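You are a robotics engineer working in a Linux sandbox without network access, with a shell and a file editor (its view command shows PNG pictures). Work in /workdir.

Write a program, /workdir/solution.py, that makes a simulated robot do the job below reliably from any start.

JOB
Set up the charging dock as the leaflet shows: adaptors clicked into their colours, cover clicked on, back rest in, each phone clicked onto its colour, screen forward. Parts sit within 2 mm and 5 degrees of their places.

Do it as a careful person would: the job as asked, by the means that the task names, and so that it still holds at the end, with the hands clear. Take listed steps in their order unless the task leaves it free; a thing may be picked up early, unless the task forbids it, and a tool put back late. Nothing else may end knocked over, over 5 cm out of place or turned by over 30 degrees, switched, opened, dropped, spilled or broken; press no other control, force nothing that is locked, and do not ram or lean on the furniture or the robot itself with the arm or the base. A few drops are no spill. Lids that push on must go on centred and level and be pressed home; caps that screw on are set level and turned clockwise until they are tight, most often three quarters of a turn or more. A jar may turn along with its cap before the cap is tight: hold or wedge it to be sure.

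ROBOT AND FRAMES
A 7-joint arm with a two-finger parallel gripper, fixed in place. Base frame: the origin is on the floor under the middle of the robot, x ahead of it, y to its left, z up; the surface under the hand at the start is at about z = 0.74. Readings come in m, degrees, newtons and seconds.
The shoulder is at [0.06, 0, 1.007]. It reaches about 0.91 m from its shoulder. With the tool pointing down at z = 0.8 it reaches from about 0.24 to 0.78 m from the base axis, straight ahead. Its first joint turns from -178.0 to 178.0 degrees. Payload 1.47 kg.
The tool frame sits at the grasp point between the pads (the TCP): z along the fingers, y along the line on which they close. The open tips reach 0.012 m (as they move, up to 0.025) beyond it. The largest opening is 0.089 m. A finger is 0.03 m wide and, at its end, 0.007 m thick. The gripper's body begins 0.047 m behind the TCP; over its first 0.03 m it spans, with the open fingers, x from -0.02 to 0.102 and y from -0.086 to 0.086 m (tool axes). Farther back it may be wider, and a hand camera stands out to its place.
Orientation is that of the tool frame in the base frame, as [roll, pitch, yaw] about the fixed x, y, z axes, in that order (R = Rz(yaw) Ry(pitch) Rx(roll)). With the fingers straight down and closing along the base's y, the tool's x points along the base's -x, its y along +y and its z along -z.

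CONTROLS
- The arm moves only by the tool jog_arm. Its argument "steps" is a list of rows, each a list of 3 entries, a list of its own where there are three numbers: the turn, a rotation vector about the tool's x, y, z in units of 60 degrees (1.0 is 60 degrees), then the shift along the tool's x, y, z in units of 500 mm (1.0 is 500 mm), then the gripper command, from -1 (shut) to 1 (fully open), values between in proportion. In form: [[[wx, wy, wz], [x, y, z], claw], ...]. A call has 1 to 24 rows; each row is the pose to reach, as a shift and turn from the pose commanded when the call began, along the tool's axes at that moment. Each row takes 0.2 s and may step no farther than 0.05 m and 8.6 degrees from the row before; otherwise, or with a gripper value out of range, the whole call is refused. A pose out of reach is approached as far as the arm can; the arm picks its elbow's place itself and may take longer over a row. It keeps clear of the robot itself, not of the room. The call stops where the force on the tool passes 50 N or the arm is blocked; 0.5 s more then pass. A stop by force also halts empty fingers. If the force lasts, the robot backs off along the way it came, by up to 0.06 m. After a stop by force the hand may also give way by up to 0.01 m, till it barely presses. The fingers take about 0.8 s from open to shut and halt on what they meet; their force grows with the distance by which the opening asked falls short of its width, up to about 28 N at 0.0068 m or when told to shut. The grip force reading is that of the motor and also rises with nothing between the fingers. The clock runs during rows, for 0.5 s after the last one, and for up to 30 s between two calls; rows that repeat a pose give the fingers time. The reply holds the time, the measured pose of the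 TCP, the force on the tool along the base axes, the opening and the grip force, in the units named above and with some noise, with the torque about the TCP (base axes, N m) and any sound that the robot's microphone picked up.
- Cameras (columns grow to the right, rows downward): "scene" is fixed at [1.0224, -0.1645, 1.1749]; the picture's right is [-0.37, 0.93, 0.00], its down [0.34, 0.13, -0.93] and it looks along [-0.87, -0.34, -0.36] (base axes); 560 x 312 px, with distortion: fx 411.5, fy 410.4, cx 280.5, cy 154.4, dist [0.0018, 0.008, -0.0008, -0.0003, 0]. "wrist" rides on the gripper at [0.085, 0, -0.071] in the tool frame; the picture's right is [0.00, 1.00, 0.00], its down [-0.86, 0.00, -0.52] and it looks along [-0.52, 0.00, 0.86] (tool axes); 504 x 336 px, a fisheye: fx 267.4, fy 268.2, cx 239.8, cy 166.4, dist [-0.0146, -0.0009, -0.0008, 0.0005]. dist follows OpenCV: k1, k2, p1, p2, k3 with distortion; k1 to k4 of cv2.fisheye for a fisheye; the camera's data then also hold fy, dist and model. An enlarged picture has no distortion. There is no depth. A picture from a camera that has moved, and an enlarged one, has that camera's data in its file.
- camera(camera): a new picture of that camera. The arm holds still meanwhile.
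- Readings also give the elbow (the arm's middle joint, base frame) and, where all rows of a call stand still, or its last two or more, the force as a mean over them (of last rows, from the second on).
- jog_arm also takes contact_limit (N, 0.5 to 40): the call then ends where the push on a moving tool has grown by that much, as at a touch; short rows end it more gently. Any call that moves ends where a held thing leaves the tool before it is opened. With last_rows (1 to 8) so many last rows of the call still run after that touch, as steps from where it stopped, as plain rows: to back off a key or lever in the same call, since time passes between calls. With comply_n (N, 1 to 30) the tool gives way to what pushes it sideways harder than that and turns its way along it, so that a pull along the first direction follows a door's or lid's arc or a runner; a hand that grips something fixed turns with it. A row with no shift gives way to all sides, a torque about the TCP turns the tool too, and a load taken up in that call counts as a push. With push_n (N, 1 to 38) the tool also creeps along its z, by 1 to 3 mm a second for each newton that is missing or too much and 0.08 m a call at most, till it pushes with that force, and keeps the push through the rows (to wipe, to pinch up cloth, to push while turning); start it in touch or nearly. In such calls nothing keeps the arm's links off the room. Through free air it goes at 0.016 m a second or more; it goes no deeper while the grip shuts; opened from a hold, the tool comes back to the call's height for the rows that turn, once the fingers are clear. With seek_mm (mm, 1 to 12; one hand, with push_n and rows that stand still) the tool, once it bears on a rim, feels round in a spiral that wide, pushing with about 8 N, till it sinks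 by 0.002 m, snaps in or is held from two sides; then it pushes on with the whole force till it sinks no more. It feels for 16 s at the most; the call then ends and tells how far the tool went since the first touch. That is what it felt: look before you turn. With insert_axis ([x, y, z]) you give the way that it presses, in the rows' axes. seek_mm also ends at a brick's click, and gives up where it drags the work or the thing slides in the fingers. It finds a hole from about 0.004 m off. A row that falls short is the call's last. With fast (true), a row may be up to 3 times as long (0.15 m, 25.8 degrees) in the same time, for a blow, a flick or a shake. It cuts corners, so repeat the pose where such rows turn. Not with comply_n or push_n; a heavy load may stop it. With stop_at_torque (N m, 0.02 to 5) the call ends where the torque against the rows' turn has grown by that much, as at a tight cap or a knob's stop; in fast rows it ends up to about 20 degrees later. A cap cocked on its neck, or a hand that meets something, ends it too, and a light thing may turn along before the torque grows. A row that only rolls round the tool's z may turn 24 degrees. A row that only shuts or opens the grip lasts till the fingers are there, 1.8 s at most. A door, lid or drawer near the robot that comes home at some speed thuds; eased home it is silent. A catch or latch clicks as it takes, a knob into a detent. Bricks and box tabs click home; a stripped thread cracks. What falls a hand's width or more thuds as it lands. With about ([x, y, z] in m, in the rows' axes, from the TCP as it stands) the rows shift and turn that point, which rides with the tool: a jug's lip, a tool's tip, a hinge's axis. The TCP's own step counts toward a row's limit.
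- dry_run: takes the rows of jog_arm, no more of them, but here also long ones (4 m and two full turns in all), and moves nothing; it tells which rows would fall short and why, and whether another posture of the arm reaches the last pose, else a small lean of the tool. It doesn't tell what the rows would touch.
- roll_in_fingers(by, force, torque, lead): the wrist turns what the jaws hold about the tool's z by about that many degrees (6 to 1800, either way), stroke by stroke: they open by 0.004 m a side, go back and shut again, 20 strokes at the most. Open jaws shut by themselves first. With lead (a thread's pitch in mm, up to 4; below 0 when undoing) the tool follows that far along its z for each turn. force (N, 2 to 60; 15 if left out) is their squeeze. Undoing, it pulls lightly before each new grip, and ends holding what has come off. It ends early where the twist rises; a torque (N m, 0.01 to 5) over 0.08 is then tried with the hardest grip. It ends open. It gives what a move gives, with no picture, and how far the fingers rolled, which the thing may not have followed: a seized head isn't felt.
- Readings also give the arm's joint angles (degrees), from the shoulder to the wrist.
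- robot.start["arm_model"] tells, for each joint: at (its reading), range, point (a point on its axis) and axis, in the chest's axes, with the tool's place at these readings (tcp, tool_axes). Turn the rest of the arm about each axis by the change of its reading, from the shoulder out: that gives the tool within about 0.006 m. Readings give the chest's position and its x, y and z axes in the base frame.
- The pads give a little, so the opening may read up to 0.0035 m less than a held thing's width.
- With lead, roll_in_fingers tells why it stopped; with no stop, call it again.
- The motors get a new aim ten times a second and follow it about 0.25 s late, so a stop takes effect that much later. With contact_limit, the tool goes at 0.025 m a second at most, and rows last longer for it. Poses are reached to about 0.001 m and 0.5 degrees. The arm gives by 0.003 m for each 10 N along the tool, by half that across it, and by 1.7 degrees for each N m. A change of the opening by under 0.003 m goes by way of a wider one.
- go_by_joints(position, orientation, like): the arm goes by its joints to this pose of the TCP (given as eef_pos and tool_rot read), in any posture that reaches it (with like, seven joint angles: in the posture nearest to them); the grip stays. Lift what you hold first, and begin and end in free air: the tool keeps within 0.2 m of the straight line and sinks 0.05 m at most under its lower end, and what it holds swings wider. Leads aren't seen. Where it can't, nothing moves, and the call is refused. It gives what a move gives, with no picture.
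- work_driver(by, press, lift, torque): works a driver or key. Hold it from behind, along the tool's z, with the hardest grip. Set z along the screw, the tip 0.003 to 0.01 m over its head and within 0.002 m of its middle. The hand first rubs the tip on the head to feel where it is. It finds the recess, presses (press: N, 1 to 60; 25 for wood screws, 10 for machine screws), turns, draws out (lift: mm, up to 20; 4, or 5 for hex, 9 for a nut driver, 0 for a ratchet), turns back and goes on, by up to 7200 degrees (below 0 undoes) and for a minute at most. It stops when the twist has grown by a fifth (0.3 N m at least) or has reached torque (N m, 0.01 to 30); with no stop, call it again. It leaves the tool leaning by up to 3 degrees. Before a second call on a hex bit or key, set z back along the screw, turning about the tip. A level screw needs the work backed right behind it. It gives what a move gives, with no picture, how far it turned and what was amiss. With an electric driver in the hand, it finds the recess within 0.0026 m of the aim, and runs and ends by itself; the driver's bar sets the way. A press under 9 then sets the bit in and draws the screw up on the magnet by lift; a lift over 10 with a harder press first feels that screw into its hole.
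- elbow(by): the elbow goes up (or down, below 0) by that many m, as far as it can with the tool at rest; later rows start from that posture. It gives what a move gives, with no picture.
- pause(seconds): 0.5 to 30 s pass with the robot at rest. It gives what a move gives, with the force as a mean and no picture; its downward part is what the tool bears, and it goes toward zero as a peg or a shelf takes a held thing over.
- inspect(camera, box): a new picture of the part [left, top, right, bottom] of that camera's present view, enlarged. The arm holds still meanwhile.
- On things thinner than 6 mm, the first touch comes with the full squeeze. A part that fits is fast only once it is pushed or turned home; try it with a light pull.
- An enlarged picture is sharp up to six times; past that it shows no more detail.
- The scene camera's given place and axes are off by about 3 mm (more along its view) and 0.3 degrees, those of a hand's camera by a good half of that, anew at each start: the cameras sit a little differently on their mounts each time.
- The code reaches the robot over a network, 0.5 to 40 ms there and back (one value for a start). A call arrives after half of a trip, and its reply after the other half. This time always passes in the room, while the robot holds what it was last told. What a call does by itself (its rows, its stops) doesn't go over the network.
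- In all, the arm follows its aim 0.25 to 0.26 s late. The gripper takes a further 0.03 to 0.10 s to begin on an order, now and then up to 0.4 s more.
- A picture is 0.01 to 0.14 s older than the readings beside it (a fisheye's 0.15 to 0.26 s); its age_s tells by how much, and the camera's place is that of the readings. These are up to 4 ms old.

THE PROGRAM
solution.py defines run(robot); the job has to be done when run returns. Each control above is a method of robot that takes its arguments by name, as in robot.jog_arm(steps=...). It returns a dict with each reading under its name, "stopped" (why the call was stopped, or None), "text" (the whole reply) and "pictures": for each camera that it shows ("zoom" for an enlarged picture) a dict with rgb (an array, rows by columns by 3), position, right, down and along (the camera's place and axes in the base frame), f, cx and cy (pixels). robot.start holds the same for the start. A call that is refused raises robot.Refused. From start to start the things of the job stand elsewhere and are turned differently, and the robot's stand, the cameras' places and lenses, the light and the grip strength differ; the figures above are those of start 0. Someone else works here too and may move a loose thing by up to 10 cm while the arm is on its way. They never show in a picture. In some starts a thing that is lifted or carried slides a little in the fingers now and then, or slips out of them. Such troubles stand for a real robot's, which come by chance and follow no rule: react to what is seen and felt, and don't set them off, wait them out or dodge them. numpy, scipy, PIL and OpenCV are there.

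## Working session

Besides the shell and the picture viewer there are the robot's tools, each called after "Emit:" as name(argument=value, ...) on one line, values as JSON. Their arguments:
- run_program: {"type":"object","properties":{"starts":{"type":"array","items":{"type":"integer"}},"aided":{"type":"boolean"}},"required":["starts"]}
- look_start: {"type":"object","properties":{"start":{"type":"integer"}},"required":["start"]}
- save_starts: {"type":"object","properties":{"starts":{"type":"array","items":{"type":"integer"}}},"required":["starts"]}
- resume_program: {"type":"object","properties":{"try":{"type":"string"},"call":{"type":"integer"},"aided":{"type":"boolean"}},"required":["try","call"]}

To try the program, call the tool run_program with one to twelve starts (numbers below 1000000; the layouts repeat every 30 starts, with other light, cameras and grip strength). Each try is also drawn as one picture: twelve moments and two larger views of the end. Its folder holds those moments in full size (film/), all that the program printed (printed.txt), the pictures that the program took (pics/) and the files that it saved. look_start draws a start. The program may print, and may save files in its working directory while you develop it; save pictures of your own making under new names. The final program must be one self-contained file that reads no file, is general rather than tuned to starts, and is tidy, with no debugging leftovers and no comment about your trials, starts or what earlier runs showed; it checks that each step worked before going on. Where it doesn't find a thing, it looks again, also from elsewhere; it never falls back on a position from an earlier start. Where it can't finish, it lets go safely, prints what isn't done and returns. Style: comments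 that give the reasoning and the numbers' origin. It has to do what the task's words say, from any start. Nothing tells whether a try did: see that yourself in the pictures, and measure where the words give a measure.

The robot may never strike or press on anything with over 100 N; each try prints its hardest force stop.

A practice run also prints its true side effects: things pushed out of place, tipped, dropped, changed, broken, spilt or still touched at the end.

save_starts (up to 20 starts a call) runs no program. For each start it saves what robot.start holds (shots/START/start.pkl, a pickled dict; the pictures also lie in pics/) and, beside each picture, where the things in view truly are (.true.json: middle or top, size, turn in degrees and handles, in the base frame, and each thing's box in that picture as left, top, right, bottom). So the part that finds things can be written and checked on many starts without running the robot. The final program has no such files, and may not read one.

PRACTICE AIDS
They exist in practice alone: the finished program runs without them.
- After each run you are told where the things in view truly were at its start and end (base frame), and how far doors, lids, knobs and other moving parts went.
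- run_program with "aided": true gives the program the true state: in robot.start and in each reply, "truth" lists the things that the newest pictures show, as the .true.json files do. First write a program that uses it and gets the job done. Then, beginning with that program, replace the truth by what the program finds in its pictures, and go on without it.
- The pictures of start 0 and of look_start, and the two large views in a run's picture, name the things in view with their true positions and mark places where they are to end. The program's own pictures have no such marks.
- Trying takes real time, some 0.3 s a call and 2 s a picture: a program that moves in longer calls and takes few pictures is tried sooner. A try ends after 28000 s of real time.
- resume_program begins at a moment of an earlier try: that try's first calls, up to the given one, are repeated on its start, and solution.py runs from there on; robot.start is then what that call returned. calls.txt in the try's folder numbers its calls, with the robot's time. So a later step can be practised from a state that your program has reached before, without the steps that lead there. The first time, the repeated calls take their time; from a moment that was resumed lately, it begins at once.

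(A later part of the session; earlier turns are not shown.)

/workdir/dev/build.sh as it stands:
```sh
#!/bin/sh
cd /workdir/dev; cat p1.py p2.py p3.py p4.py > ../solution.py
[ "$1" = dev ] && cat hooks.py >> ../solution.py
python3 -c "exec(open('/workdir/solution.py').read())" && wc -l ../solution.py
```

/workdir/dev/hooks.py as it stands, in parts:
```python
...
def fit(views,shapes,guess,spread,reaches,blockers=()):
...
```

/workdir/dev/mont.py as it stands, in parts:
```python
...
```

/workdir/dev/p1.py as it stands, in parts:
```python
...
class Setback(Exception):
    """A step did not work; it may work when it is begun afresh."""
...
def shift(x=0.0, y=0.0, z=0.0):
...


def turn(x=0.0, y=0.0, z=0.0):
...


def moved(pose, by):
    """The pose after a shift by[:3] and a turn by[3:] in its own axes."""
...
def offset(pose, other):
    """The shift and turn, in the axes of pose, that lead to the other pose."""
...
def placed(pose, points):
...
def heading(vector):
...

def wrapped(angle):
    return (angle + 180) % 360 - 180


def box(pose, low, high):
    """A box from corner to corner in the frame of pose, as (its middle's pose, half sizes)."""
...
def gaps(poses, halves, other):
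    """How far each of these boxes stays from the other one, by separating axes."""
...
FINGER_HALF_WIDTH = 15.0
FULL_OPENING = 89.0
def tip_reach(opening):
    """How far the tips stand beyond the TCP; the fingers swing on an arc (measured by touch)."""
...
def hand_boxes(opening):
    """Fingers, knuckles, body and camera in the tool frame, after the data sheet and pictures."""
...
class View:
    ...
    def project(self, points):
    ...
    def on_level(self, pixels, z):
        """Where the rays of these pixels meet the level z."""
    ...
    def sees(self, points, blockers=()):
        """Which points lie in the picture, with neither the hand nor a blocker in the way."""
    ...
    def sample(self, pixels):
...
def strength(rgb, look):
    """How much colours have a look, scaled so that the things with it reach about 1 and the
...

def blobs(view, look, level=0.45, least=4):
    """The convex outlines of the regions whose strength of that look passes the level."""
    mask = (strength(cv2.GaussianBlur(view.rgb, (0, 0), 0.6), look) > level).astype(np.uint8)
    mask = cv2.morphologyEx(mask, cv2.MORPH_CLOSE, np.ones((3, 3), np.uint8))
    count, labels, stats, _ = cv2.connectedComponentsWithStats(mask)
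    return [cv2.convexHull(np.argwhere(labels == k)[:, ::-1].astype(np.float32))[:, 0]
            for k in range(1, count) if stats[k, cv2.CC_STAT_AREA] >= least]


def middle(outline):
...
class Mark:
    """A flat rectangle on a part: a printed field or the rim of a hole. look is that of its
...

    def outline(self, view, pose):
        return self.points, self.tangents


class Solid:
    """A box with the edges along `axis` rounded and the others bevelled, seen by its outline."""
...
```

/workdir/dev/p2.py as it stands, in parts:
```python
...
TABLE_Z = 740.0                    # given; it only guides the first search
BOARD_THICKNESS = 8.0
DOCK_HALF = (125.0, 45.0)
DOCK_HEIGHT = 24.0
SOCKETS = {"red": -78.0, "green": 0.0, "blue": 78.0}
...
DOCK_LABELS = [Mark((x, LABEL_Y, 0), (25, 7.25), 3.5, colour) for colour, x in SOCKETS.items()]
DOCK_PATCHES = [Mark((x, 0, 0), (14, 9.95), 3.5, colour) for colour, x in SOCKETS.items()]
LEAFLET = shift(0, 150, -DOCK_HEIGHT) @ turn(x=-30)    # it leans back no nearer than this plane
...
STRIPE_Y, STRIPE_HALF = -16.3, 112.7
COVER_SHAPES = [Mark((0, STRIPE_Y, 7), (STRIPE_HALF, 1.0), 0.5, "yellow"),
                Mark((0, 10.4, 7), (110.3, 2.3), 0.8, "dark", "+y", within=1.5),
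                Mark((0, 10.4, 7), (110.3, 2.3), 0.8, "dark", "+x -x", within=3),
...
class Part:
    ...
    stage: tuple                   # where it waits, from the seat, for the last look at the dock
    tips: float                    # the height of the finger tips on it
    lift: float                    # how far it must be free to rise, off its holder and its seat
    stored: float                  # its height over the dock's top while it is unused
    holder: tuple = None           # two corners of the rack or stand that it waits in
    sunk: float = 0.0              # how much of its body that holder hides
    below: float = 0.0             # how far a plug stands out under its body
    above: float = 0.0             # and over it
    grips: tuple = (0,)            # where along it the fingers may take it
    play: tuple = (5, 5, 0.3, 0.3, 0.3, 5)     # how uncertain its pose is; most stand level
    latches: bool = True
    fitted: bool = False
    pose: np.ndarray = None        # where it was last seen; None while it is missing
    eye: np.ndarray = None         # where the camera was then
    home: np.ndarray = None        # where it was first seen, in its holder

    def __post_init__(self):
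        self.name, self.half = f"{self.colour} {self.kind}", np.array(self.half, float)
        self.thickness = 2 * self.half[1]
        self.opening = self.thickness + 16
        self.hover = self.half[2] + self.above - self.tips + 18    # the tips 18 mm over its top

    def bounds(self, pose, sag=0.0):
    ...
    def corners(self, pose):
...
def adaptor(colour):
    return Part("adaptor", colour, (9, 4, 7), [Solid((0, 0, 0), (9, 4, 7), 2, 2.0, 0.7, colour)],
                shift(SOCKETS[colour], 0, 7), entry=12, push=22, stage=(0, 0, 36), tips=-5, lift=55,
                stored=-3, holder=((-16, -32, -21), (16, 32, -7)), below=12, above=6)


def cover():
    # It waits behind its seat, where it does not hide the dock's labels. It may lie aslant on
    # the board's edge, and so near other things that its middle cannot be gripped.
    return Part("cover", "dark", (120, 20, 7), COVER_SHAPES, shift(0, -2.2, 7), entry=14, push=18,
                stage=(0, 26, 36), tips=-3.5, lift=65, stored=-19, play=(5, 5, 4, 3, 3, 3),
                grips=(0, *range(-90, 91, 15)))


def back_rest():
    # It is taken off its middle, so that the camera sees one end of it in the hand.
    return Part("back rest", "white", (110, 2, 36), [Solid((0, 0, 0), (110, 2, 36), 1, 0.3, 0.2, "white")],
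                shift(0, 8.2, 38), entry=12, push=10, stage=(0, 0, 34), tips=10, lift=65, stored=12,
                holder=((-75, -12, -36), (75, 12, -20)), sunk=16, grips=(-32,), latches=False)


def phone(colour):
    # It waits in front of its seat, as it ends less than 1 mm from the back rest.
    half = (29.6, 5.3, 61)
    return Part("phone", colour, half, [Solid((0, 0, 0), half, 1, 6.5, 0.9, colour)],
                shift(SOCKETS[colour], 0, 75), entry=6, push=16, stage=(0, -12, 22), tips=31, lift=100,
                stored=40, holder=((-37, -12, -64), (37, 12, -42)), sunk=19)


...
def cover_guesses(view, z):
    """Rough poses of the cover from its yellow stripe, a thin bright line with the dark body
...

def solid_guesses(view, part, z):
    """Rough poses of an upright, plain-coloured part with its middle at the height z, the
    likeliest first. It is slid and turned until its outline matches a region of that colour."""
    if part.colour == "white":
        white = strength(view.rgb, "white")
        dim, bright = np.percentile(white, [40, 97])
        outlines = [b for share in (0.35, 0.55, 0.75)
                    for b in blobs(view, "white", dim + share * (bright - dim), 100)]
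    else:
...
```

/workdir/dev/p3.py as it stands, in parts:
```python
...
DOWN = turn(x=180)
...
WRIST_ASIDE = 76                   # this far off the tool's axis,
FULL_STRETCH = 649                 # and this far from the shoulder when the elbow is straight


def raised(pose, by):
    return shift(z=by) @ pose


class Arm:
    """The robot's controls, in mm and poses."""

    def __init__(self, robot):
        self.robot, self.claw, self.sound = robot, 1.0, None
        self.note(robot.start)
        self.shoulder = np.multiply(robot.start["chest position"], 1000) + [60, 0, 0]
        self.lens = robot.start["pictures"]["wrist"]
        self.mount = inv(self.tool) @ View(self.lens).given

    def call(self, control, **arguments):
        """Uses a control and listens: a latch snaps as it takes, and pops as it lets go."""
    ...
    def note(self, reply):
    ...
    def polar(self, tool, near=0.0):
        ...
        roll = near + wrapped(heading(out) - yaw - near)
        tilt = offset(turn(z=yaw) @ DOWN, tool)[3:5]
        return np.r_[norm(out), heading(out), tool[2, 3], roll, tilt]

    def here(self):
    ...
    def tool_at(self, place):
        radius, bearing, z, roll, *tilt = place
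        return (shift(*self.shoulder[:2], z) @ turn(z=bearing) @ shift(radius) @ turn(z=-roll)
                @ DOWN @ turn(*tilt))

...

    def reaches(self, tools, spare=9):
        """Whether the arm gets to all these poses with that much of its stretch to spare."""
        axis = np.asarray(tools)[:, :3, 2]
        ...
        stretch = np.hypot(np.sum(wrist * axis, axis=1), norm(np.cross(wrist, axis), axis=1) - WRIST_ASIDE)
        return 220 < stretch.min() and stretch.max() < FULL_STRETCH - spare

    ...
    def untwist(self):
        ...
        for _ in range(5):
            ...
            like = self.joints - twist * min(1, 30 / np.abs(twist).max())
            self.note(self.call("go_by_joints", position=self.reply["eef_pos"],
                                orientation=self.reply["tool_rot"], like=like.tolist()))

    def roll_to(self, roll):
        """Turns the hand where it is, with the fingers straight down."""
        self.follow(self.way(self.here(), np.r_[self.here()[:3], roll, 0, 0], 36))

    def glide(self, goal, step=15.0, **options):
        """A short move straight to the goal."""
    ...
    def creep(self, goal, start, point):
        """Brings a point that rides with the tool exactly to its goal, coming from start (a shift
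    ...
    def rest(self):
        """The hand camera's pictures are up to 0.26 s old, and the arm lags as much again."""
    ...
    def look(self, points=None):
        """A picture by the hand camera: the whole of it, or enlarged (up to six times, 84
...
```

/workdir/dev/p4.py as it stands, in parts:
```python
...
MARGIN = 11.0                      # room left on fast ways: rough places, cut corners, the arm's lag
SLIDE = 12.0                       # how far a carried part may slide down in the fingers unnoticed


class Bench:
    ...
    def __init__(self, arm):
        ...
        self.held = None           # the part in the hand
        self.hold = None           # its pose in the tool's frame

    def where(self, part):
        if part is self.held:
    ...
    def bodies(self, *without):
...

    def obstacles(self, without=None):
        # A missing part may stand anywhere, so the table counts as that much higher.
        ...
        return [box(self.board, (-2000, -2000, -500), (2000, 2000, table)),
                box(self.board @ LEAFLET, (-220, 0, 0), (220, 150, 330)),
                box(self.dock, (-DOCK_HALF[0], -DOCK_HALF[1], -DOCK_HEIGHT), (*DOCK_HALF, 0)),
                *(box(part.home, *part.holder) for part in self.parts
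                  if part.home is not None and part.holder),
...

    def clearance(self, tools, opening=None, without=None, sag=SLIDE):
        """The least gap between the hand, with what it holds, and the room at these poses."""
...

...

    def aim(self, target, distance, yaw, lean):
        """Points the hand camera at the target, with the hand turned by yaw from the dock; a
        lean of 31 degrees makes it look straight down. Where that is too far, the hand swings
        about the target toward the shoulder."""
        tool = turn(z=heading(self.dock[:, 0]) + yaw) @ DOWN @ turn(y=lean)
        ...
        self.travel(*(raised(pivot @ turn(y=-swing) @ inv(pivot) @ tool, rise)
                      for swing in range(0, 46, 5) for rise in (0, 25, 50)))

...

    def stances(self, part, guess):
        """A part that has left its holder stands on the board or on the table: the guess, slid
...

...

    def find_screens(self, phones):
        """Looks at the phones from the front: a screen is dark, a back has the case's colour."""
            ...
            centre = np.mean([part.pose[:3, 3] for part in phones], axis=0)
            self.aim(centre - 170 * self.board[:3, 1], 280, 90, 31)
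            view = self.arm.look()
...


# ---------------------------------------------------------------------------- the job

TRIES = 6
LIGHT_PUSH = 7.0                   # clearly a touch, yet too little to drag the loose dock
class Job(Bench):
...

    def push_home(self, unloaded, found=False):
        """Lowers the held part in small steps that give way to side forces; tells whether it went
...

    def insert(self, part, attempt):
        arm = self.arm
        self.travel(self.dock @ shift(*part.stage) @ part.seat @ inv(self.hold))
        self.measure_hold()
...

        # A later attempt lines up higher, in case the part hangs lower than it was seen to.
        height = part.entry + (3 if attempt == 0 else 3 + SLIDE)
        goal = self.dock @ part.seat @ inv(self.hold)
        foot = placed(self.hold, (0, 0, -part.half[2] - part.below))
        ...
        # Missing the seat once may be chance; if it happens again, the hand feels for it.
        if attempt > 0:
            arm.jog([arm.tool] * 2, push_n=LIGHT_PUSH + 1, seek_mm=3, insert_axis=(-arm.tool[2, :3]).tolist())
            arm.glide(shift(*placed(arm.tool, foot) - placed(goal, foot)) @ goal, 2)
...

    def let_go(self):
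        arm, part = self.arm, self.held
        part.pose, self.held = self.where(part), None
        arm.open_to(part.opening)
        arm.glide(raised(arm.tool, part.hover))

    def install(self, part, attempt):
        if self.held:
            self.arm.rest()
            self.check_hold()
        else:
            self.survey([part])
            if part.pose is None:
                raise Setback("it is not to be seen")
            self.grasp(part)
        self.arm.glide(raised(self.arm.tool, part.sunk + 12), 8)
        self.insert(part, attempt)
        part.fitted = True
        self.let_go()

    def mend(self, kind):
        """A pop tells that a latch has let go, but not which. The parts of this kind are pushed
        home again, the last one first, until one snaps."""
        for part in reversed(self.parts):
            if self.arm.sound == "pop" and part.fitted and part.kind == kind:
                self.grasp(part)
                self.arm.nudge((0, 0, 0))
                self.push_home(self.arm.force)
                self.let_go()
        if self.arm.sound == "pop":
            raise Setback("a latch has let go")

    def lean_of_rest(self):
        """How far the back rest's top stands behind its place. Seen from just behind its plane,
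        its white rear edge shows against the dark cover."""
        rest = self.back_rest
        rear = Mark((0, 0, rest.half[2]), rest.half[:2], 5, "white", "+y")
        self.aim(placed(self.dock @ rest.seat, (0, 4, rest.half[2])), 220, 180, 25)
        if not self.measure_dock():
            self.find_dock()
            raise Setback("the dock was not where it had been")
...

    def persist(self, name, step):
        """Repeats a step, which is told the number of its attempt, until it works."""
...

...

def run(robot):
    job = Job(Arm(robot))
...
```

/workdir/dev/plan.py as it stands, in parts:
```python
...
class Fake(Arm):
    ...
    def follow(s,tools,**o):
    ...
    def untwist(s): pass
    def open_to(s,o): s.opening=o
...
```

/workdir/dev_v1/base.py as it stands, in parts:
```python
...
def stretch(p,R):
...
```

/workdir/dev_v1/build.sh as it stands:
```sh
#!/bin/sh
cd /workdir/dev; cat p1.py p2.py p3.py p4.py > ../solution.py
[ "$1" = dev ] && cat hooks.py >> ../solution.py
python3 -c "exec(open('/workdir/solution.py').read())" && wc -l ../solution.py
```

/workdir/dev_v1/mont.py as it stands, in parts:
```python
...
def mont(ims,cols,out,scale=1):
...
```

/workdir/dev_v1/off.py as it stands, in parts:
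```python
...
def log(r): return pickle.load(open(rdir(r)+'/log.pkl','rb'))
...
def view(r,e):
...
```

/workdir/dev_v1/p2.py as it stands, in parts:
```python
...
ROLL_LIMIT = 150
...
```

View /workdir/dev/a.png

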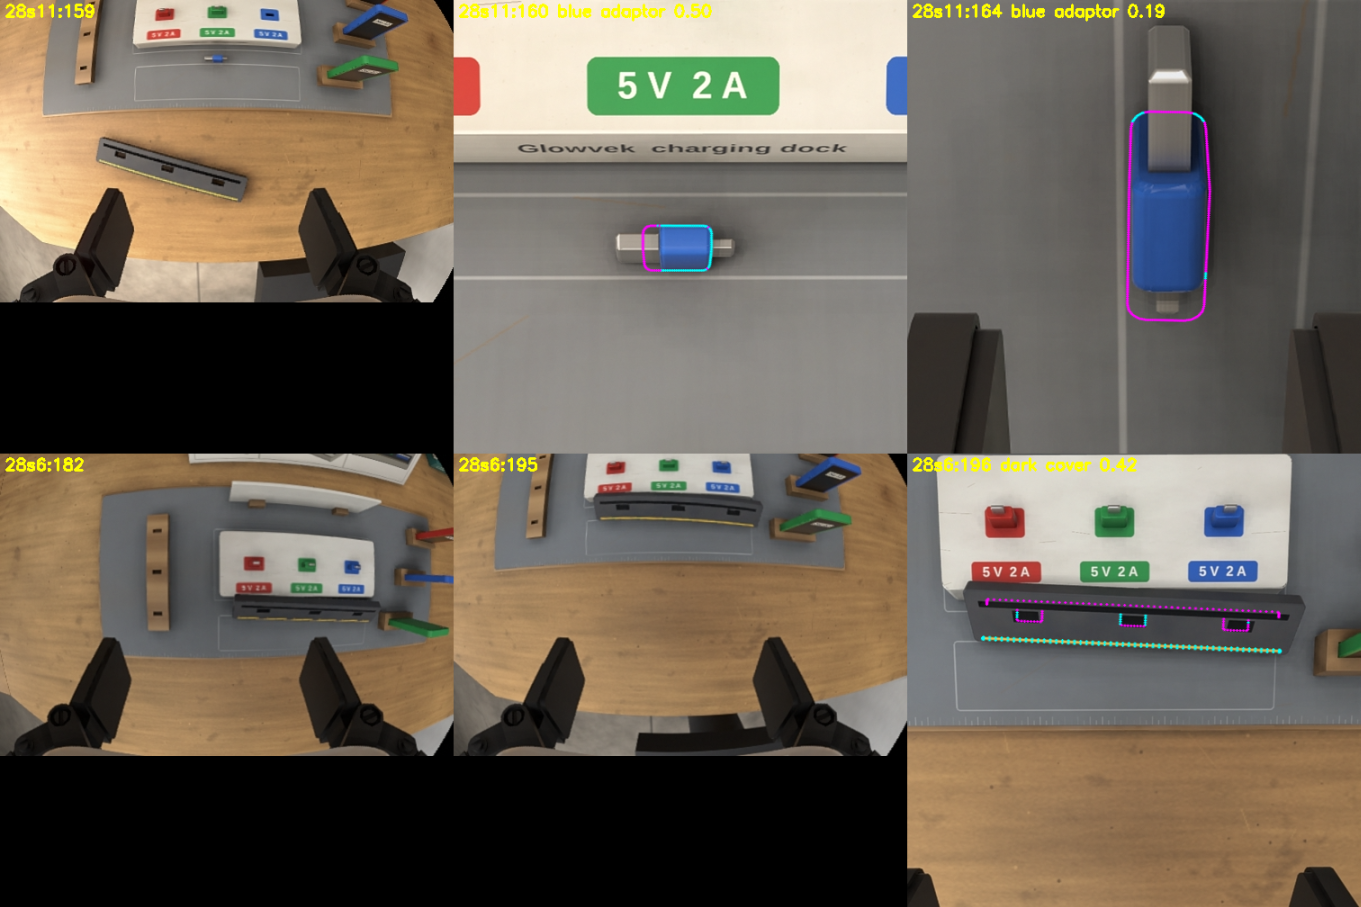

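```bash
cd /workdir; python3 - <<'E'
exec(open('/workdir/dev/off.py').read())
def ortho(r,ns,z):
    L=log(r)['looks']; out=[]
    B=[l['board'] for l in L if l['board'] is not None][-1]
    xs,ys=np.meshgrid(np.arange(-400,400,1.),np.arange(250,-400,-1.))
    P=placed(B,np.c_[xs.ravel(),ys.ravel(),np.full(xs.size,z)])
    acc=np.zeros((xs.size,3)); w=np.zeros(xs.size)
    for l in L:
        if l['view'].get('fisheye') and l['n']>15 and l['n'] in ns:
            v=view(r,l); s=v.sees(P); c=v.sample(v.project(P)); new=s&(w==0); acc[new]=c[new]; w[new]=1
    im=acc.reshape(*xs.shape,3)[...,::-1].astype(np.uint8).copy()
    for x in range(-400,400,50):
        for y in range(-400,250,50): cv2.circle(im,(x+400,250-y),2,(0,255,255) if x or y else (0,0,255),-1)
    return im
for r in ('28s6','28s5'): print([l['n'] for l in log(r)['looks'] if l['view'].get('fisheye')])
mont([ortho('28s6',range(178,210),-24),ortho('28s5',range(16,70),-24)],2,'/workdir/dev/a.png',0.9)
E
```

```text
[8, 23, 36, 42, 182, 189, 195, 200, 204, 210, 215, 221, 228, 234, 239, 243, 253, 258, 264, 271, 277, 282, 286, 293, 298, 304, 311, 316, 321, 325, 331, 336]
[6, 20, 32, 38, 44, 48]
```

View /workdir/dev/a.png

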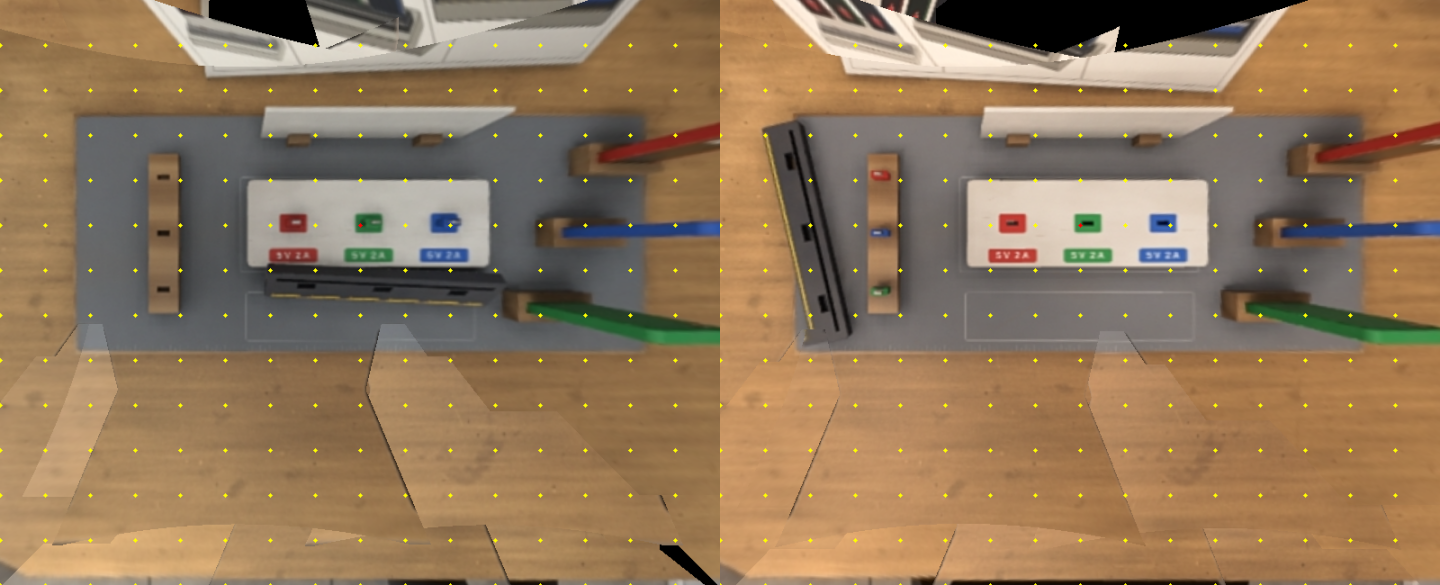

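```bash
cd /workdir; cp -r dev dev_v2; python3 - <<'E'
import re
def sub(f,a,b,n=1):
    s=open(f'/workdir/dev/{f}.py').read(); assert s.count(a)>=1,(f,a); assert n!=1 or s.count(a)==1,(f,a,s.count(a)); open(f'/workdir/dev/{f}.py','w').write(s.replace(a,b))
# ---- p1
sub('p1','''def wrapped(angle):''','''def tilt(pose):
    return np.degrees(np.arccos(np.clip(pose[2, 2], -1, 1)))


def wrapped(angle):''')
sub('p1','''def blobs(view, look, level=0.45, least=4):
    """The convex outlines of the regions whose strength of that look passes the level."""
    mask = (strength(cv2.GaussianBlur(view.rgb, (0, 0), 0.6), look) > level).astype(np.uint8)
''','''def blobs(view, look, level=0.45, least=4, known=()):
    """The convex outlines of the regions whose strength of that look passes the level, without
    the known things, each given by points round it."""
    mask = (strength(cv2.GaussianBlur(view.rgb, (0, 0), 0.6), look) > level).astype(np.uint8)
    for points in known:
        hull = cv2.convexHull(np.round(view.project(points)).astype(np.int32))
        cv2.fillConvexPoly(mask, hull, 0)
        cv2.polylines(mask, [hull], True, 0, 3)
''')
sub('p1','''    def outline(self, view, pose):
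        return self.points, self.tangents
''','''    def outline(self, view, pose):
        facing = placed(inv(pose), view.pose[:3, 3])[2] > self.centre[2]
        return (self.points, self.tangents) if facing else (np.empty((0, 3)), np.empty((0, 3)))
''')
# ---- p2
sub('p2','''BOARD_THICKNESS = 8.0
''','''BOARD_THICKNESS = 8.0
BOARD = ((-317, -142, -40), (317, 124, -24))           # two of its corners, from the dock
''')
sub('p2','''    grips: tuple = (0,)  ''','''    telltales: tuple = ()          # further edges, which tell which way round it lies
    grips: tuple = (0,)  ''')
sub('p2','''    eye: np.ndarray = None         # where the camera was then
''','''    last: np.ndarray = None        # the point where it went missing
''')
sub('p2','''        self.thickness = 2 * self.half[1]
        self.opening = self.thickness + 16
        self.hover = self.half[2] + self.above - self.tips + 18    # the tips 18 mm over its top
''','')
sub('p2','''holder=((-16, -32, -21), (16, 32, -7)), below=12, above=6)''','''holder=((-18, -32, -21), (18, 32, -7)), below=12, above=6,
                telltales=(Solid((0, 0, -13), (6, 2.2, 6), 2, 0.8, 0.5, None),))''')
sub('p2','''                grips=(0, *range(-90, 91, 15)))''','''                grips=(0, *range(-90, 91, 15)),
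                telltales=(Solid((0, 0, 0), (120, 20, 7), 2, 1.0, 0.6, "dark"),))''')
sub('p2','tips=10, lift=65','tips=-4, lift=65')
sub('p2','tips=31, lift=100','tips=19, lift=100')
s=open('/workdir/dev/p2.py').read()
s=s[:s.index('def solid_guesses')]+'''def regions(view, colour, known=()):
    """The outlines of all that has a part's plain colour. White has no hue, so it is tried at
    three levels of brightness."""
    if colour != "white":
        return blobs(view, colour, 0.33, 15, known)
    dim, bright = np.percentile(strength(view.rgb, "white"), [40, 97])
    return [outline for share in (0.35, 0.55, 0.75)
            for outline in blobs(view, "white", dim + share * (bright - dim), 100, known)]


def match(sightings, points, starts, free, tries):
    """Shifts and turns a body, given by its points, along the free axes until it fills the
    outlines of the sightings, which are pairs of a view and an outline. The best few starts are
    tried. Gives the mean miss, as a share of the body's size, and the pose."""
    angles = np.linspace(0, 2 * np.pi, 24, endpoint=False)
    directions = np.array([np.cos(angles), np.sin(angles)])
    size = norm(np.ptp(points, axis=0)) / 2

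    def errors(pose):
        return np.concatenate([
            ((view.project(placed(pose, points)) @ directions).max(axis=0) - (outline @ directions).max(axis=0) - 0.3)
            / (size * view.focal[0] / norm(pose[:3, 3] - view.pose[:3, 3]) + 6) for view, outline in sightings])

    results = [(np.inf, starts[0])]
    for start in sorted(starts, key=lambda pose: norm(errors(pose)))[:tries]:
        if np.abs(errors(start)).mean() < 0.3:
            result = least_squares(lambda x: errors(moved(start, x @ np.eye(6)[free])), np.zeros(len(free)),
                                   loss="soft_l1", f_scale=0.03, max_nfev=25)
            results.append((np.abs(result.fun).mean(), moved(start, result.x @ np.eye(6)[free])))
    return min(results, key=lambda result: result[0])


def solid_guesses(view, part, z):
    """Rough poses of an upright, plain-coloured part with its middle at the height z, the
    likeliest first."""
    points = part.shapes[0].points.copy()
    points[:, 2] = np.maximum(points[:, 2], part.sunk - part.half[2])
    guesses = []
    for outline in regions(view, part.colour):
        centre = shift(*view.on_level(middle(outline), z)[0])
        starts = [centre @ turn(z=yaw) for yaw in range(0, 180, 12)]
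        guesses.append(match([(view, outline)], points, starts, free=[0, 1, 5], tries=1))
    return [pose for error, pose in sorted(guesses, key=lambda guess: guess[0]) if error < 0.1]
'''
open('/workdir/dev/p2.py','w').write(s)
# ---- p3
sub('p3','''        return 220 < stretch.min()''','''        return LEAST_STRETCH < stretch.min()''')
sub('p3','''FULL_STRETCH = 649                 # and this far from the shoulder when the elbow is straight
''','''FULL_STRETCH = 649                 # and this far from the shoulder when the elbow is straight
LEAST_STRETCH = 270                # nearer than this, the hand crowds the robot's own column
''')
sub('p3','''    return shift(z=by) @ pose

''','''    return shift(z=by) @ pose


def upward(tool):
    """The steepest way up that keeps the pads in their planes."""
    up = np.array([0, 0, 1]) - tool[2, 1] * tool[:3, 1]
    return up / norm(up)


def backed(tool, by):
    return shift(*by * upward(tool)) @ tool

''')
sub('p3','''            self.note(self.call("go_by_joints", position=self.reply["eef_pos"],
                                orientation=self.reply["tool_rot"], like=like.tolist()))
''','''            try:
                self.note(self.call("go_by_joints", position=self.reply["eef_pos"],
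                                    orientation=self.reply["tool_rot"], like=like.tolist()))
            except Setback:
                return             # there is no room for it here; it is tried again further on
''')
sub('p3','''        tilt = offset(turn(z=yaw) @ DOWN, tool)[3:5]
        return np.r_[norm(out), heading(out), tool[2, 3], roll, tilt]''','''        return np.r_[norm(out), heading(out), tool[2, 3], roll, offset(turn(z=yaw) @ DOWN, tool)[3:5]]''')
sub('p3','''        radius, bearing, z, roll, *tilt = place''','''        radius, bearing, z, roll, *tilts = place''')
sub('p3','''@ DOWN @ turn(*tilt))''','''@ DOWN @ turn(*tilts))''')
# ---- p4
sub('p4','''                box(self.board @ LEAFLET,''','''                box(self.board, *BOARD),
                box(self.board @ LEAFLET,''')
s=open('/workdir/dev/p4.py').read()
a=s.index('    def clearance('); b=s.index('    def aim(')
s=s[:a]+'''    def clear(self, tools, margin=MARGIN, opening=None, without=None, sag=SLIDE):
        """Whether the hand, with what it holds, stays that far from the room at these poses."""
        moving = hand_boxes(self.arm.opening if opening is None else opening)
        if self.held:
            moving.append(self.held.bounds(self.hold, sag))
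        poses = np.concatenate([np.asarray(tools) @ at for at, _ in moving])
        halves = np.repeat([half for _, half in moving], len(tools), axis=0)
        return all(gaps(poses, halves, thing).min() > margin for thing in self.obstacles(without))

    def clear_above(self, place):
        """The lowest polar place straight above this one that is well clear of the room."""
        places = [place + [0, 0, rise, 0, 0, 0] for rise in range(0, 250, 5)]
        return next((p for p in places if self.clear([self.arm.tool_at(p)], MARGIN + 1)), places[-1])

    def route(self, goal):
        """The legs of the lowest free way to the goal, or None: straight up, across, straight
        down. Where the arm is too short for that, the way across is drawn in toward it."""
        arm = self.arm
        start, end = arm.here(), arm.polar(goal)
        if abs(end[3]) > ROLL_LIMIT or not arm.reaches([goal], 7):
            return None
        out, over = self.clear_above(start), self.clear_above(end)
        if not self.clear(arm.way(over, end, 10), 2, sag=0):
            return None
        detours = itertools.product(range(0, 320, 20), (0, 50, 100, 160))
        for rise, inward in sorted(detours, key=lambda detour: detour[0] + detour[1] / 3):
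            level = min(out[2], over[2]) + rise
            high = [np.r_[p[0] - inward, p[1], max(p[2], level), p[3:]] for p in (out, over)]
            stops = [out, *high, over]
            across = np.vstack([arm.way(a, b, 10) for a, b in zip(stops, stops[1:])])
            if arm.reaches(across, 5, 40) and self.clear(across):
                stops = [start, *high, end] if inward == 0 else [start, *stops, end]
                step = CARRYING_STEP if self.held else 36
                return [arm.way(a, b, step) for a, b in zip(stops, stops[1:]) if norm(b - a) > 0.5]
        return None

    def travel(self, *goals):
        """Goes to the first of the goals to which there is a free way."""
        legs = next((legs for legs in map(self.route, goals) if legs is not None), None)
        if legs is None:
            raise Setback("there is no free way")
        for leg in legs:
            if not self.arm.follow(leg):
                raise Setback("the arm was stopped on its way")
            if self.clear([self.arm.tool]):
                self.arm.untwist()

'''+s[b:]
s=s.replace('''SLIDE = 12.0                       # how far a carried part may slide down in the fingers unnoticed
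''','''SLIDE = 12.0                       # how far a carried part may slide down in the fingers unnoticed
CARRYING_STEP = 12.0               # 60 mm a second: a part that slips out then does not tumble far
''')
s=s.replace('''lean of 31 degrees makes it look straight down. Where that is too far, the hand swings
        about the target toward the shoulder."""''','''lean of 31 degrees makes it look straight down. Where that is too far or too near, the
        hand swings about the target, toward the shoulder or away from it."""''')
s=s.replace('for swing in range(0, 46, 5) for rise','for swing in sorted(range(-30, 46, 5), key=abs) for rise')
s=s.replace('''        self.hold = None           # its pose in the tool's frame
''','''        self.hold = None           # its pose in the tool's frame
        self.grip = None           # how it was taken
''')
a=s.index('    def stances('); b=s.index('    def find_screens(')
s=s[:a]+'''    def lose(self, part):
        part.last, part.pose = self.where(part)[:3, 3], None
        self.held = None if part is self.held else self.held

    def measure(self, part, guess, reaches):
        """A part's pose by an enlarged picture, or None if it does not stand near the guess."""
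        view = self.arm.look(part.corners(guess))
        blockers = self.bodies(part) + ([box(guess, *part.holder)] if part.sunk else [])
        pose, share = fit([view], part.shapes, guess, part.play, reaches, blockers)
        return pose if share > 0.45 else None

    def survey(self, wanted):
        """Looks down on the room round the dock, and from further places while a part is missing."""
        wanted = [part for part in wanted if part.pose is None]
        for x, y, yaw in ((-130, -55, 90), (150, -55, 90), (0, -200, 180), (-260, 20, 180),
                          (240, -130, 180), (-220, -180, 180), (0, 50, 180)):
            missing = [part for part in wanted if part.pose is None]
            if not missing:
                break
            self.aim(placed(self.board, (x, y, 0)), 330, yaw, 25)
            self.arm.open_to(FULL_OPENING)
            view = self.arm.look()
            for part in missing:
                for guess in self.guesses(view, part)[:3]:
                    if part.pose is None:
                        part.pose = self.measure(part, guess, (8, 4, 2, 1))
                part.home = part.pose if part.home is None else part.home
        self.find_screens([part for part in wanted if part in self.phones and part.pose is not None])

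'''+s[b:]
s=s.replace("self.aim(centre - 170 * self.board[:3, 1], 280, 90, 31)","self.aim(centre - 170 * self.board[:3, 1], 280, 180, 31)")
a=s.index('\n\n# ---------------------------------------------------------------------------- the job')
s=s[:a]+'''
    def sight(self, view, part, near):
        """The outline of a part that lies anyhow within 200 mm of a point, or None. For the
        cover it is that of its stripe."""
        if part is self.cover:
            outlines = [view.project(placed(pose, STRIPE.points)) for pose in cover_guesses(view, near[2])[:1]]
        else:
            known = [placed(self.dock, mark.points) for mark in DOCK_LABELS + DOCK_PATCHES
                     if mark.look == part.colour]
            known += [other.corners(self.where(other)) for other in self.parts
                      if other.colour == part.colour and self.where(other) is not None]
            outlines = regions(view, part.colour, known)
        best, best_span = None, 0.6 * np.median(part.half)
        for outline in outlines:
            points = view.on_level(outline, near[2])
            span = norm(np.ptp(points, axis=0)) / 2
            if (best_span < span < 2 * norm(part.half) and norm(middle(points) - near) < 200
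                    and placed(inv(self.board), middle(points))[1] < LEAFLET[1, 3]):
                best, best_span = outline, span
        return best

    def locate(self, part):
        """Finds a part that has fallen or been moved, in whatever way it now lies, by enlarged
        pictures from above and from three sides."""
        arm, sightings = self.arm, []
        centre = np.r_[part.last[:2], self.board[2, 3] - DOCK_HEIGHT / 2]
        around = norm(part.half) + part.below + 4
        for ahead, yaw, lean in ((0, 180, 31), (130, 180, 31), (0, 150, 0), (0, 30, 0)):
            self.aim(centre - ahead * self.board[:3, 1], max(250, 2.6 * around), yaw, lean)
            arm.open_to(FULL_OPENING)
            view = arm.look()
            outline = self.sight(view, part, centre)
            if outline is not None:
                view = arm.look(view.on_level(middle(outline), centre[2]) + around * np.r_[np.eye(3), -np.eye(3)])
                outline = self.sight(view, part, centre)
            if outline is not None:
                sightings.append((view, outline))
                centre = crossing(sightings, centre[2])
        if len(sightings) > 1:
            part.pose = attitude(part, sightings, centre, [self.dock_box(), *self.bodies(part)])
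'''+s[a:]
s=s.replace('''                box(self.dock, (-DOCK_HALF[0], -DOCK_HALF[1], -DOCK_HEIGHT), (*DOCK_HALF, 0)),
''','''                self.dock_box(),
''')
s=s.replace('''    def obstacles(self''','''    def dock_box(self):
        return box(self.dock, (-DOCK_HALF[0], -DOCK_HALF[1], -DOCK_HEIGHT), (*DOCK_HALF, 0))

    def obstacles(self''')
a=s.index('TRIES = 6'); b=s.index('    def push_home(')
s=s[:a]+'''TRIES = 10
LIGHT_PUSH = 7.0                   # clearly a touch, yet too little to drag the loose dock
PAD = np.array([(x, 0, -z) for x in np.arange(-14.25, 15, 1.5) for z in np.arange(0.75, 24, 1.5)])


@dataclass
class Grip:
    tool: np.ndarray               # the tool's pose in the part's frame
    width: float                   # how thick the part is between the pads
    opening: float                 # how wide the fingers come and go
    hover: float                   # how far they back off to be clear of it
    goal: np.ndarray = None        # where it is to be set down, if not in its seat


class Job(Bench):

    def feasible(self, part, grip, tools):
        """Whether the hand, open or shut, has room and reach at these poses."""
        return (all(abs(self.arm.polar(tool)[3]) < ROLL_LIMIT - 2 for tool in tools)
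                and self.arm.reaches(tools)
                and all(self.clear(tools, 0.8, opening, part) for opening in (grip.width, grip.opening)))

    def plan_grip(self, part):
        """The plainest grip from above that suits both where the part stands and its seat, or
        None. Far places need the wrist leant toward the robot."""
        width, hover = 2 * part.half[1], part.half[2] + part.above - part.tips + 18
        choices = itertools.product((0, 180), (0, 10, 20, 25, 30, 35), part.grips)
        for flip, lean, along in sorted(choices, key=lambda c: c[0] / 20 + c[1] + abs(c[2]) / 2):
            # A leant finger is moved over so that its low corner still lies on the part.
            tips = part.tips + FINGER_HALF_WIDTH * np.sin(np.radians(lean))
            grip = Grip(turn(z=flip) @ shift(along - lean / 5, 0, tips) @ turn(z=180) @ DOWN
                        @ turn(y=lean) @ shift(z=-tip_reach(width)), width, width + 16, hover)
            tools = [raised(pose @ grip.tool, rise) for pose in (self.where(part), self.dock @ part.seat)
                     for rise in np.linspace(0, part.lift, 4)]
            if tilt(self.where(part)) < 30 and self.feasible(part, grip, tools):
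                return grip
        return None

    def any_grips(self, part):
        """The free grips across the two short axes of a part that lies anyhow, by how much of
        the pads bears on it. The table allows leans from -30 (the camera is then low) to 60."""
        *short, long = np.argsort(part.bounds(part.pose)[1])
        grips = []
        for axis, side in itertools.product(short, (1, -1)):
            closing, width = side * np.eye(3)[axis], 2 * part.half[axis]
            down = part.pose[2, axis] * np.eye(3)[axis] - part.pose[2, :3]
            if norm(down) < 0.68:
                continue
            frame = np.eye(4)
            frame[:3, :3] = np.column_stack([np.cross(closing, down) / norm(down), closing, down / norm(down)])
            for along, lean, aside, depth in itertools.product(
                    (0, 0.4, -0.4), (0, 15, -15, 30, -30, 45, 60), (0, 7, -7, 12.5, -12.5), (8, 5, 3, 1.5, -2.5)):
                tips = shift(*along * part.half * np.eye(3)[long]) @ frame @ turn(y=lean) @ shift(aside, 0, depth)
                bearing = np.all(np.abs(placed(tips, PAD)) < part.half, axis=1).mean()
                for room in (16, 7) if bearing > 0.04 else ():
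                    grips.append((min(bearing, 0.3) * room * (1 - abs(along)) - abs(lean) / 1e3,
                                  Grip(tips @ shift(z=-tip_reach(width)), width, width + room, 35)))
        return [grip for _, grip in sorted(grips, key=lambda rated: -rated[0])
                if self.feasible(part, grip, [backed(part.pose @ grip.tool, by) for by in (0, 15, 35)])]

    def plan_detour(self, part):
        """A grip that takes an awkwardly lying part to the free table before the board: upright
        if the hand can turn it that far, else in a way from which the next grip can. The cover
        is then let go on one edge, and settles by itself."""
        upright = [turn(z=yaw) for yaw in (0, 180, 90, -90)]
        if part is self.cover:
            halfway = [yaw @ turn(x=side) for yaw in upright for side in (45, -45)]
        else:
            halfway = [turn(y=end) @ face for end in (90, -90) for face in upright]
        grips, others = self.any_grips(part), self.obstacles(part)[1:]
        table = self.board[2, 3] - DOCK_HEIGHT - BOARD_THICKNESS
        for stances in (upright, halfway):
            goals = [self.board @ shift(x, y) @ stance
                     for y in (-190, -250) for x in (0, -110, 110) for stance in stances]
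            goals = [raised(goal, table - part.corners(goal)[:, 2].min()) for goal in goals]
            goals = [goal for goal in goals if all(
                gaps(*(np.array([side]) for side in part.bounds(goal)), other)[0] > 22 for other in others)]
            for grip, goal in itertools.product(grips, goals):
                tool = goal @ grip.tool
                if tilt(tool) > 115 and self.feasible(part, grip, [backed(tool, by) for by in (0, 35)]):
                    grip.goal = goal
                    return grip
        return None

    def grasp(self, part, grip):
        """Shuts the fingers on a part. If it is bound for its seat, it is first measured once
        more from just above."""
        arm = self.arm
        arm.open_to(grip.opening)
        self.travel(backed(self.where(part) @ grip.tool, grip.hover))
        pose = self.where(part)
        if not part.fitted and grip.goal is None:
            self.lose(part)
            pose = part.pose = self.measure(part, pose, (5, 3, 1.5, 0.7))
            if pose is None:
                raise Setback("it is not where it was")

        tool = pose @ grip.tool
        arm.glide(backed(tool, grip.hover - 10))
        if not arm.creep(tool, 10 * upward(tool), (0, 0, tip_reach(grip.width))):
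            self.lose(part)
            raise Setback("the fingers met something")
        arm.open_to(0)
        # The pads have centred and squared it; what is left of the arm's error stays in the hold.
        self.held, self.grip = part, grip
        self.hold = inv(moved(grip.tool, offset(tool, arm.tool) * [1, 0, 1, 0, 1, 0]))
        self.check_hold()

    def holding(self):
        """The opening tells whether the part is still there; soft pads may read 3.5 mm less."""
        if self.held and not -min(3.5, self.grip.width / 2) < self.arm.opening - self.grip.width < 1.5:
            self.lose(self.held)
            self.arm.open_to(self.grip.opening)
        return self.held is not None

    def check_hold(self):
        if not self.holding():
            raise Setback("it is not between the fingers")

    def measure_hold(self):
        """Looks whether the part has slid in the fingers. The camera sees it poorly there, so
        only clear changes count."""
        part, pose = self.held, self.where(self.held)
        view = self.arm.look(part.corners(pose))
        self.check_hold()
        fits = [fit([view], part.shapes, raised(pose, -slide), [1, 0.2, 1.5, 0.2, 1, 0.2], (2, 1, 0.6))
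                for slide in np.arange(0, part.half[2] - part.tips, 3)]
        seen, share = max(fits, key=lambda result: result[1])
        if share > max(0.55, fits[0][1] + 0.1):
            change = offset(pose, seen)
        else:
            change = offset(pose, fits[0][0]) * (fits[0][1] > 0.55)
        self.hold = moved(self.hold, change * (np.abs(change) > [1.8, np.inf, 2.8, np.inf, 1.5, np.inf]))

'''+s[b:]
s=s.replace("    def insert(self, part, attempt):\n        arm = self.arm\n","    def insert(self, part):\n        arm = self.arm\n")
s=s.replace("        height = part.entry + (3 if attempt == 0 else 3 + SLIDE)\n","        part.attempts += 1\n        height = part.entry + (3 if part.attempts == 1 else 3 + SLIDE)\n")
s=s.replace("        if attempt > 0:\n            arm.jog","        if part.attempts > 1:\n            arm.jog")
a=s.index('    def let_go('); b=s.index('    def mend(')
s=s[:a]+'''    def let_go(self):
        arm, part = self.arm, self.held
        part.pose, self.held = self.where(part), None
        arm.open_to(self.grip.opening)
        arm.glide(backed(arm.tool, self.grip.hover))

    def set_down(self, pose, height):
        """Brings the held part to that height over a pose, lowers it till it stands, lets go."""
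        tool = pose @ inv(self.hold)
        self.travel(raised(tool, height))
        self.arm.glide(raised(tool, -3), 2, contact_limit=2)
        self.check_hold()
        self.let_go()

    def fetch(self, part):
        if part.pose is None and part.last is not None:
            self.locate(part)
        self.survey([part])
        if part.pose is None:
            raise Setback("it is not to be seen")
        grip = self.plan_grip(part) or self.plan_detour(part)
        if grip is None:
            self.shove(part)
            raise Setback("there was no free grip")
        self.grasp(part, grip)

    def shove(self, part):
        self.lose(part)

    def install(self, part):
        self.arm.rest()
        if not self.holding():
            self.fetch(part)
        self.arm.glide(raised(self.arm.tool, part.sunk + 12), 8)
        if self.grip.goal is not None:
            self.set_down(self.grip.goal, 20)
            self.lose(part)
            raise Setback("it first had to be set right")
        self.insert(part)
        part.fitted = True
        self.let_go()

'''+s[b:]
s=s.replace('''                self.grasp(part)
                self.arm.nudge''','''                self.grasp(part, part.grip)
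                self.arm.nudge''')
s=s.replace('''        part.fitted = True
        self.let_go()
''','''        part.fitted, part.grip = True, self.grip
        self.let_go()
''')
a=s.index('    def persist('); b=s.index('def run(')
s=s[:a]+'''    def persist(self, name, step, *arguments):
        """Repeats a step until it works."""
        for attempt in range(TRIES):
            try:
                return step(*arguments)
            except Setback as setback:
                print(f"{name}, attempt {attempt + 1}: {setback}")
        raise Setback(f"{name}: no success in {TRIES} attempts")

    def work(self):
        self.persist("dock", self.calibrate)
        self.persist("survey", self.survey, self.parts)
        for part in self.parts:
            self.persist(part.name, self.install, part)
            self.persist(part.name, self.mend, part.kind)
        self.persist(self.back_rest.name, self.set_rest_upright)
        self.persist("phones", self.mend, "phone")

    def withdraw(self):
        """Sets down what the hand holds where it came from, and lifts the hand clear."""
        if self.holding():
            self.set_down(self.held.pose, self.held.lift)
        if self.dock is not None:
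            self.arm.glide(self.arm.tool_at(self.clear_above(self.arm.here())))


'''+s[b:]
open('/workdir/dev/p4.py','w').write(s)
sub('p2','''    fitted: bool = False
''','''    attempts: int = 0              # how often it has been lowered onto its seat
    fitted: bool = False
    grip: object = None            # the grip by which it was fitted
''')
sub('p2','''COVER_SHAPES = [Mark((0, STRIPE_Y, 7), (STRIPE_HALF, 1.0), 0.5, "yellow"),
''','''STRIPE = Mark((0, STRIPE_Y, 7), (STRIPE_HALF, 1.0), 0.5, "yellow")
COVER_SHAPES = [STRIPE,
''')
open('/workdir/dev/p2.py','a').write('''

def crossing(sightings, z):
    """The point nearest to the rays through the outlines' middles; with one ray, at the level z."""
    left, right = 0.001 * np.diag([0, 0, 1.0]), np.array([0, 0, 0.001 * z])
    for view, outline in sightings:
        eye = view.pose[:3, 3]
        ray = view.on_level(middle(outline), z)[0] - eye
        across = np.eye(3) - np.outer(ray, ray) / (ray @ ray)
        left, right = left + across, right + across @ eye
    return np.linalg.solve(left, right)


def attitude(part, sightings, centre, blockers):
    """The pose of a part that lies anyhow, or None. Its outlines leave open which way round a
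    plain body lies, and how the cover is turned about its stripe; the finer edges decide."""
    if part.kind == "cover":
        starts = [shift(*centre) @ turn(z=yaw) @ shift(*-STRIPE.centre) for yaw in range(0, 180, 10)]
        rough = match(sightings, STRIPE.points, starts, free=[0, 1, 2, 4, 5], tries=1)[1]
        ways = [shift(*STRIPE.centre) @ turn(z=end) @ turn(x=roll) @ shift(*-STRIPE.centre)
                for end in (0, 180) for roll in range(-90, 91, 15)]
    else:
        starts = [shift(*centre) @ turn(*by) for by in Rotation.random(400, 0).as_rotvec(degrees=True)]
        rough = match(sightings, part.shapes[0].points, starts, free=[0, 1, 2, 3, 4, 5], tries=8)[1]
        ways = [turn(*by) for by in 180 * np.eye(4, 3)]
    views, shapes = [view for view, _ in sightings], [*part.shapes, *part.telltales]
    pose, share = max((fit(views, shapes, rough @ way, [4, 4, 4, 8, 8, 8], (3, 1.5, 0.7), blockers)
                       for way in ways), key=lambda result: result[1])
    if part.kind != "cover" and tilt(pose) < 5:
        pose = shift(*pose[:3, 3]) @ turn(z=heading(pose[:, 0]))
    return pose if share > 0.45 else None
''')
sub('p3','''    def reaches(self, tools, spare=9):
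        """Whether the arm gets to all these poses with that much of its stretch to spare."""''','''    def reaches(self, tools, spare=9, nearer=0):
        """Whether the arm gets to all these poses with that much of its stretch to spare."""''')
sub('p3','LEAST_STRETCH < stretch.min()','LEAST_STRETCH - nearer < stretch.min()')
E
sh dev/build.sh; grep -n "clearance\|\.opening\|\.hover\|thickness\|\.eye" dev/p4.py | grep -v "arm.opening\|grip\."
```

```text
1351 ../solution.py
269:                view = arm.look(view.on_level(middle(outline), centre[2]) + around * np.r_[np.eye(3), -np.eye(3)])
324:            closing, width = side * np.eye(3)[axis], 2 * part.half[axis]
325:            down = part.pose[2, axis] * np.eye(3)[axis] - part.pose[2, :3]
328:            frame = np.eye(4)
332:                tips = shift(*along * part.half * np.eye(3)[long]) @ frame @ turn(y=lean) @ shift(aside, 0, depth)
```

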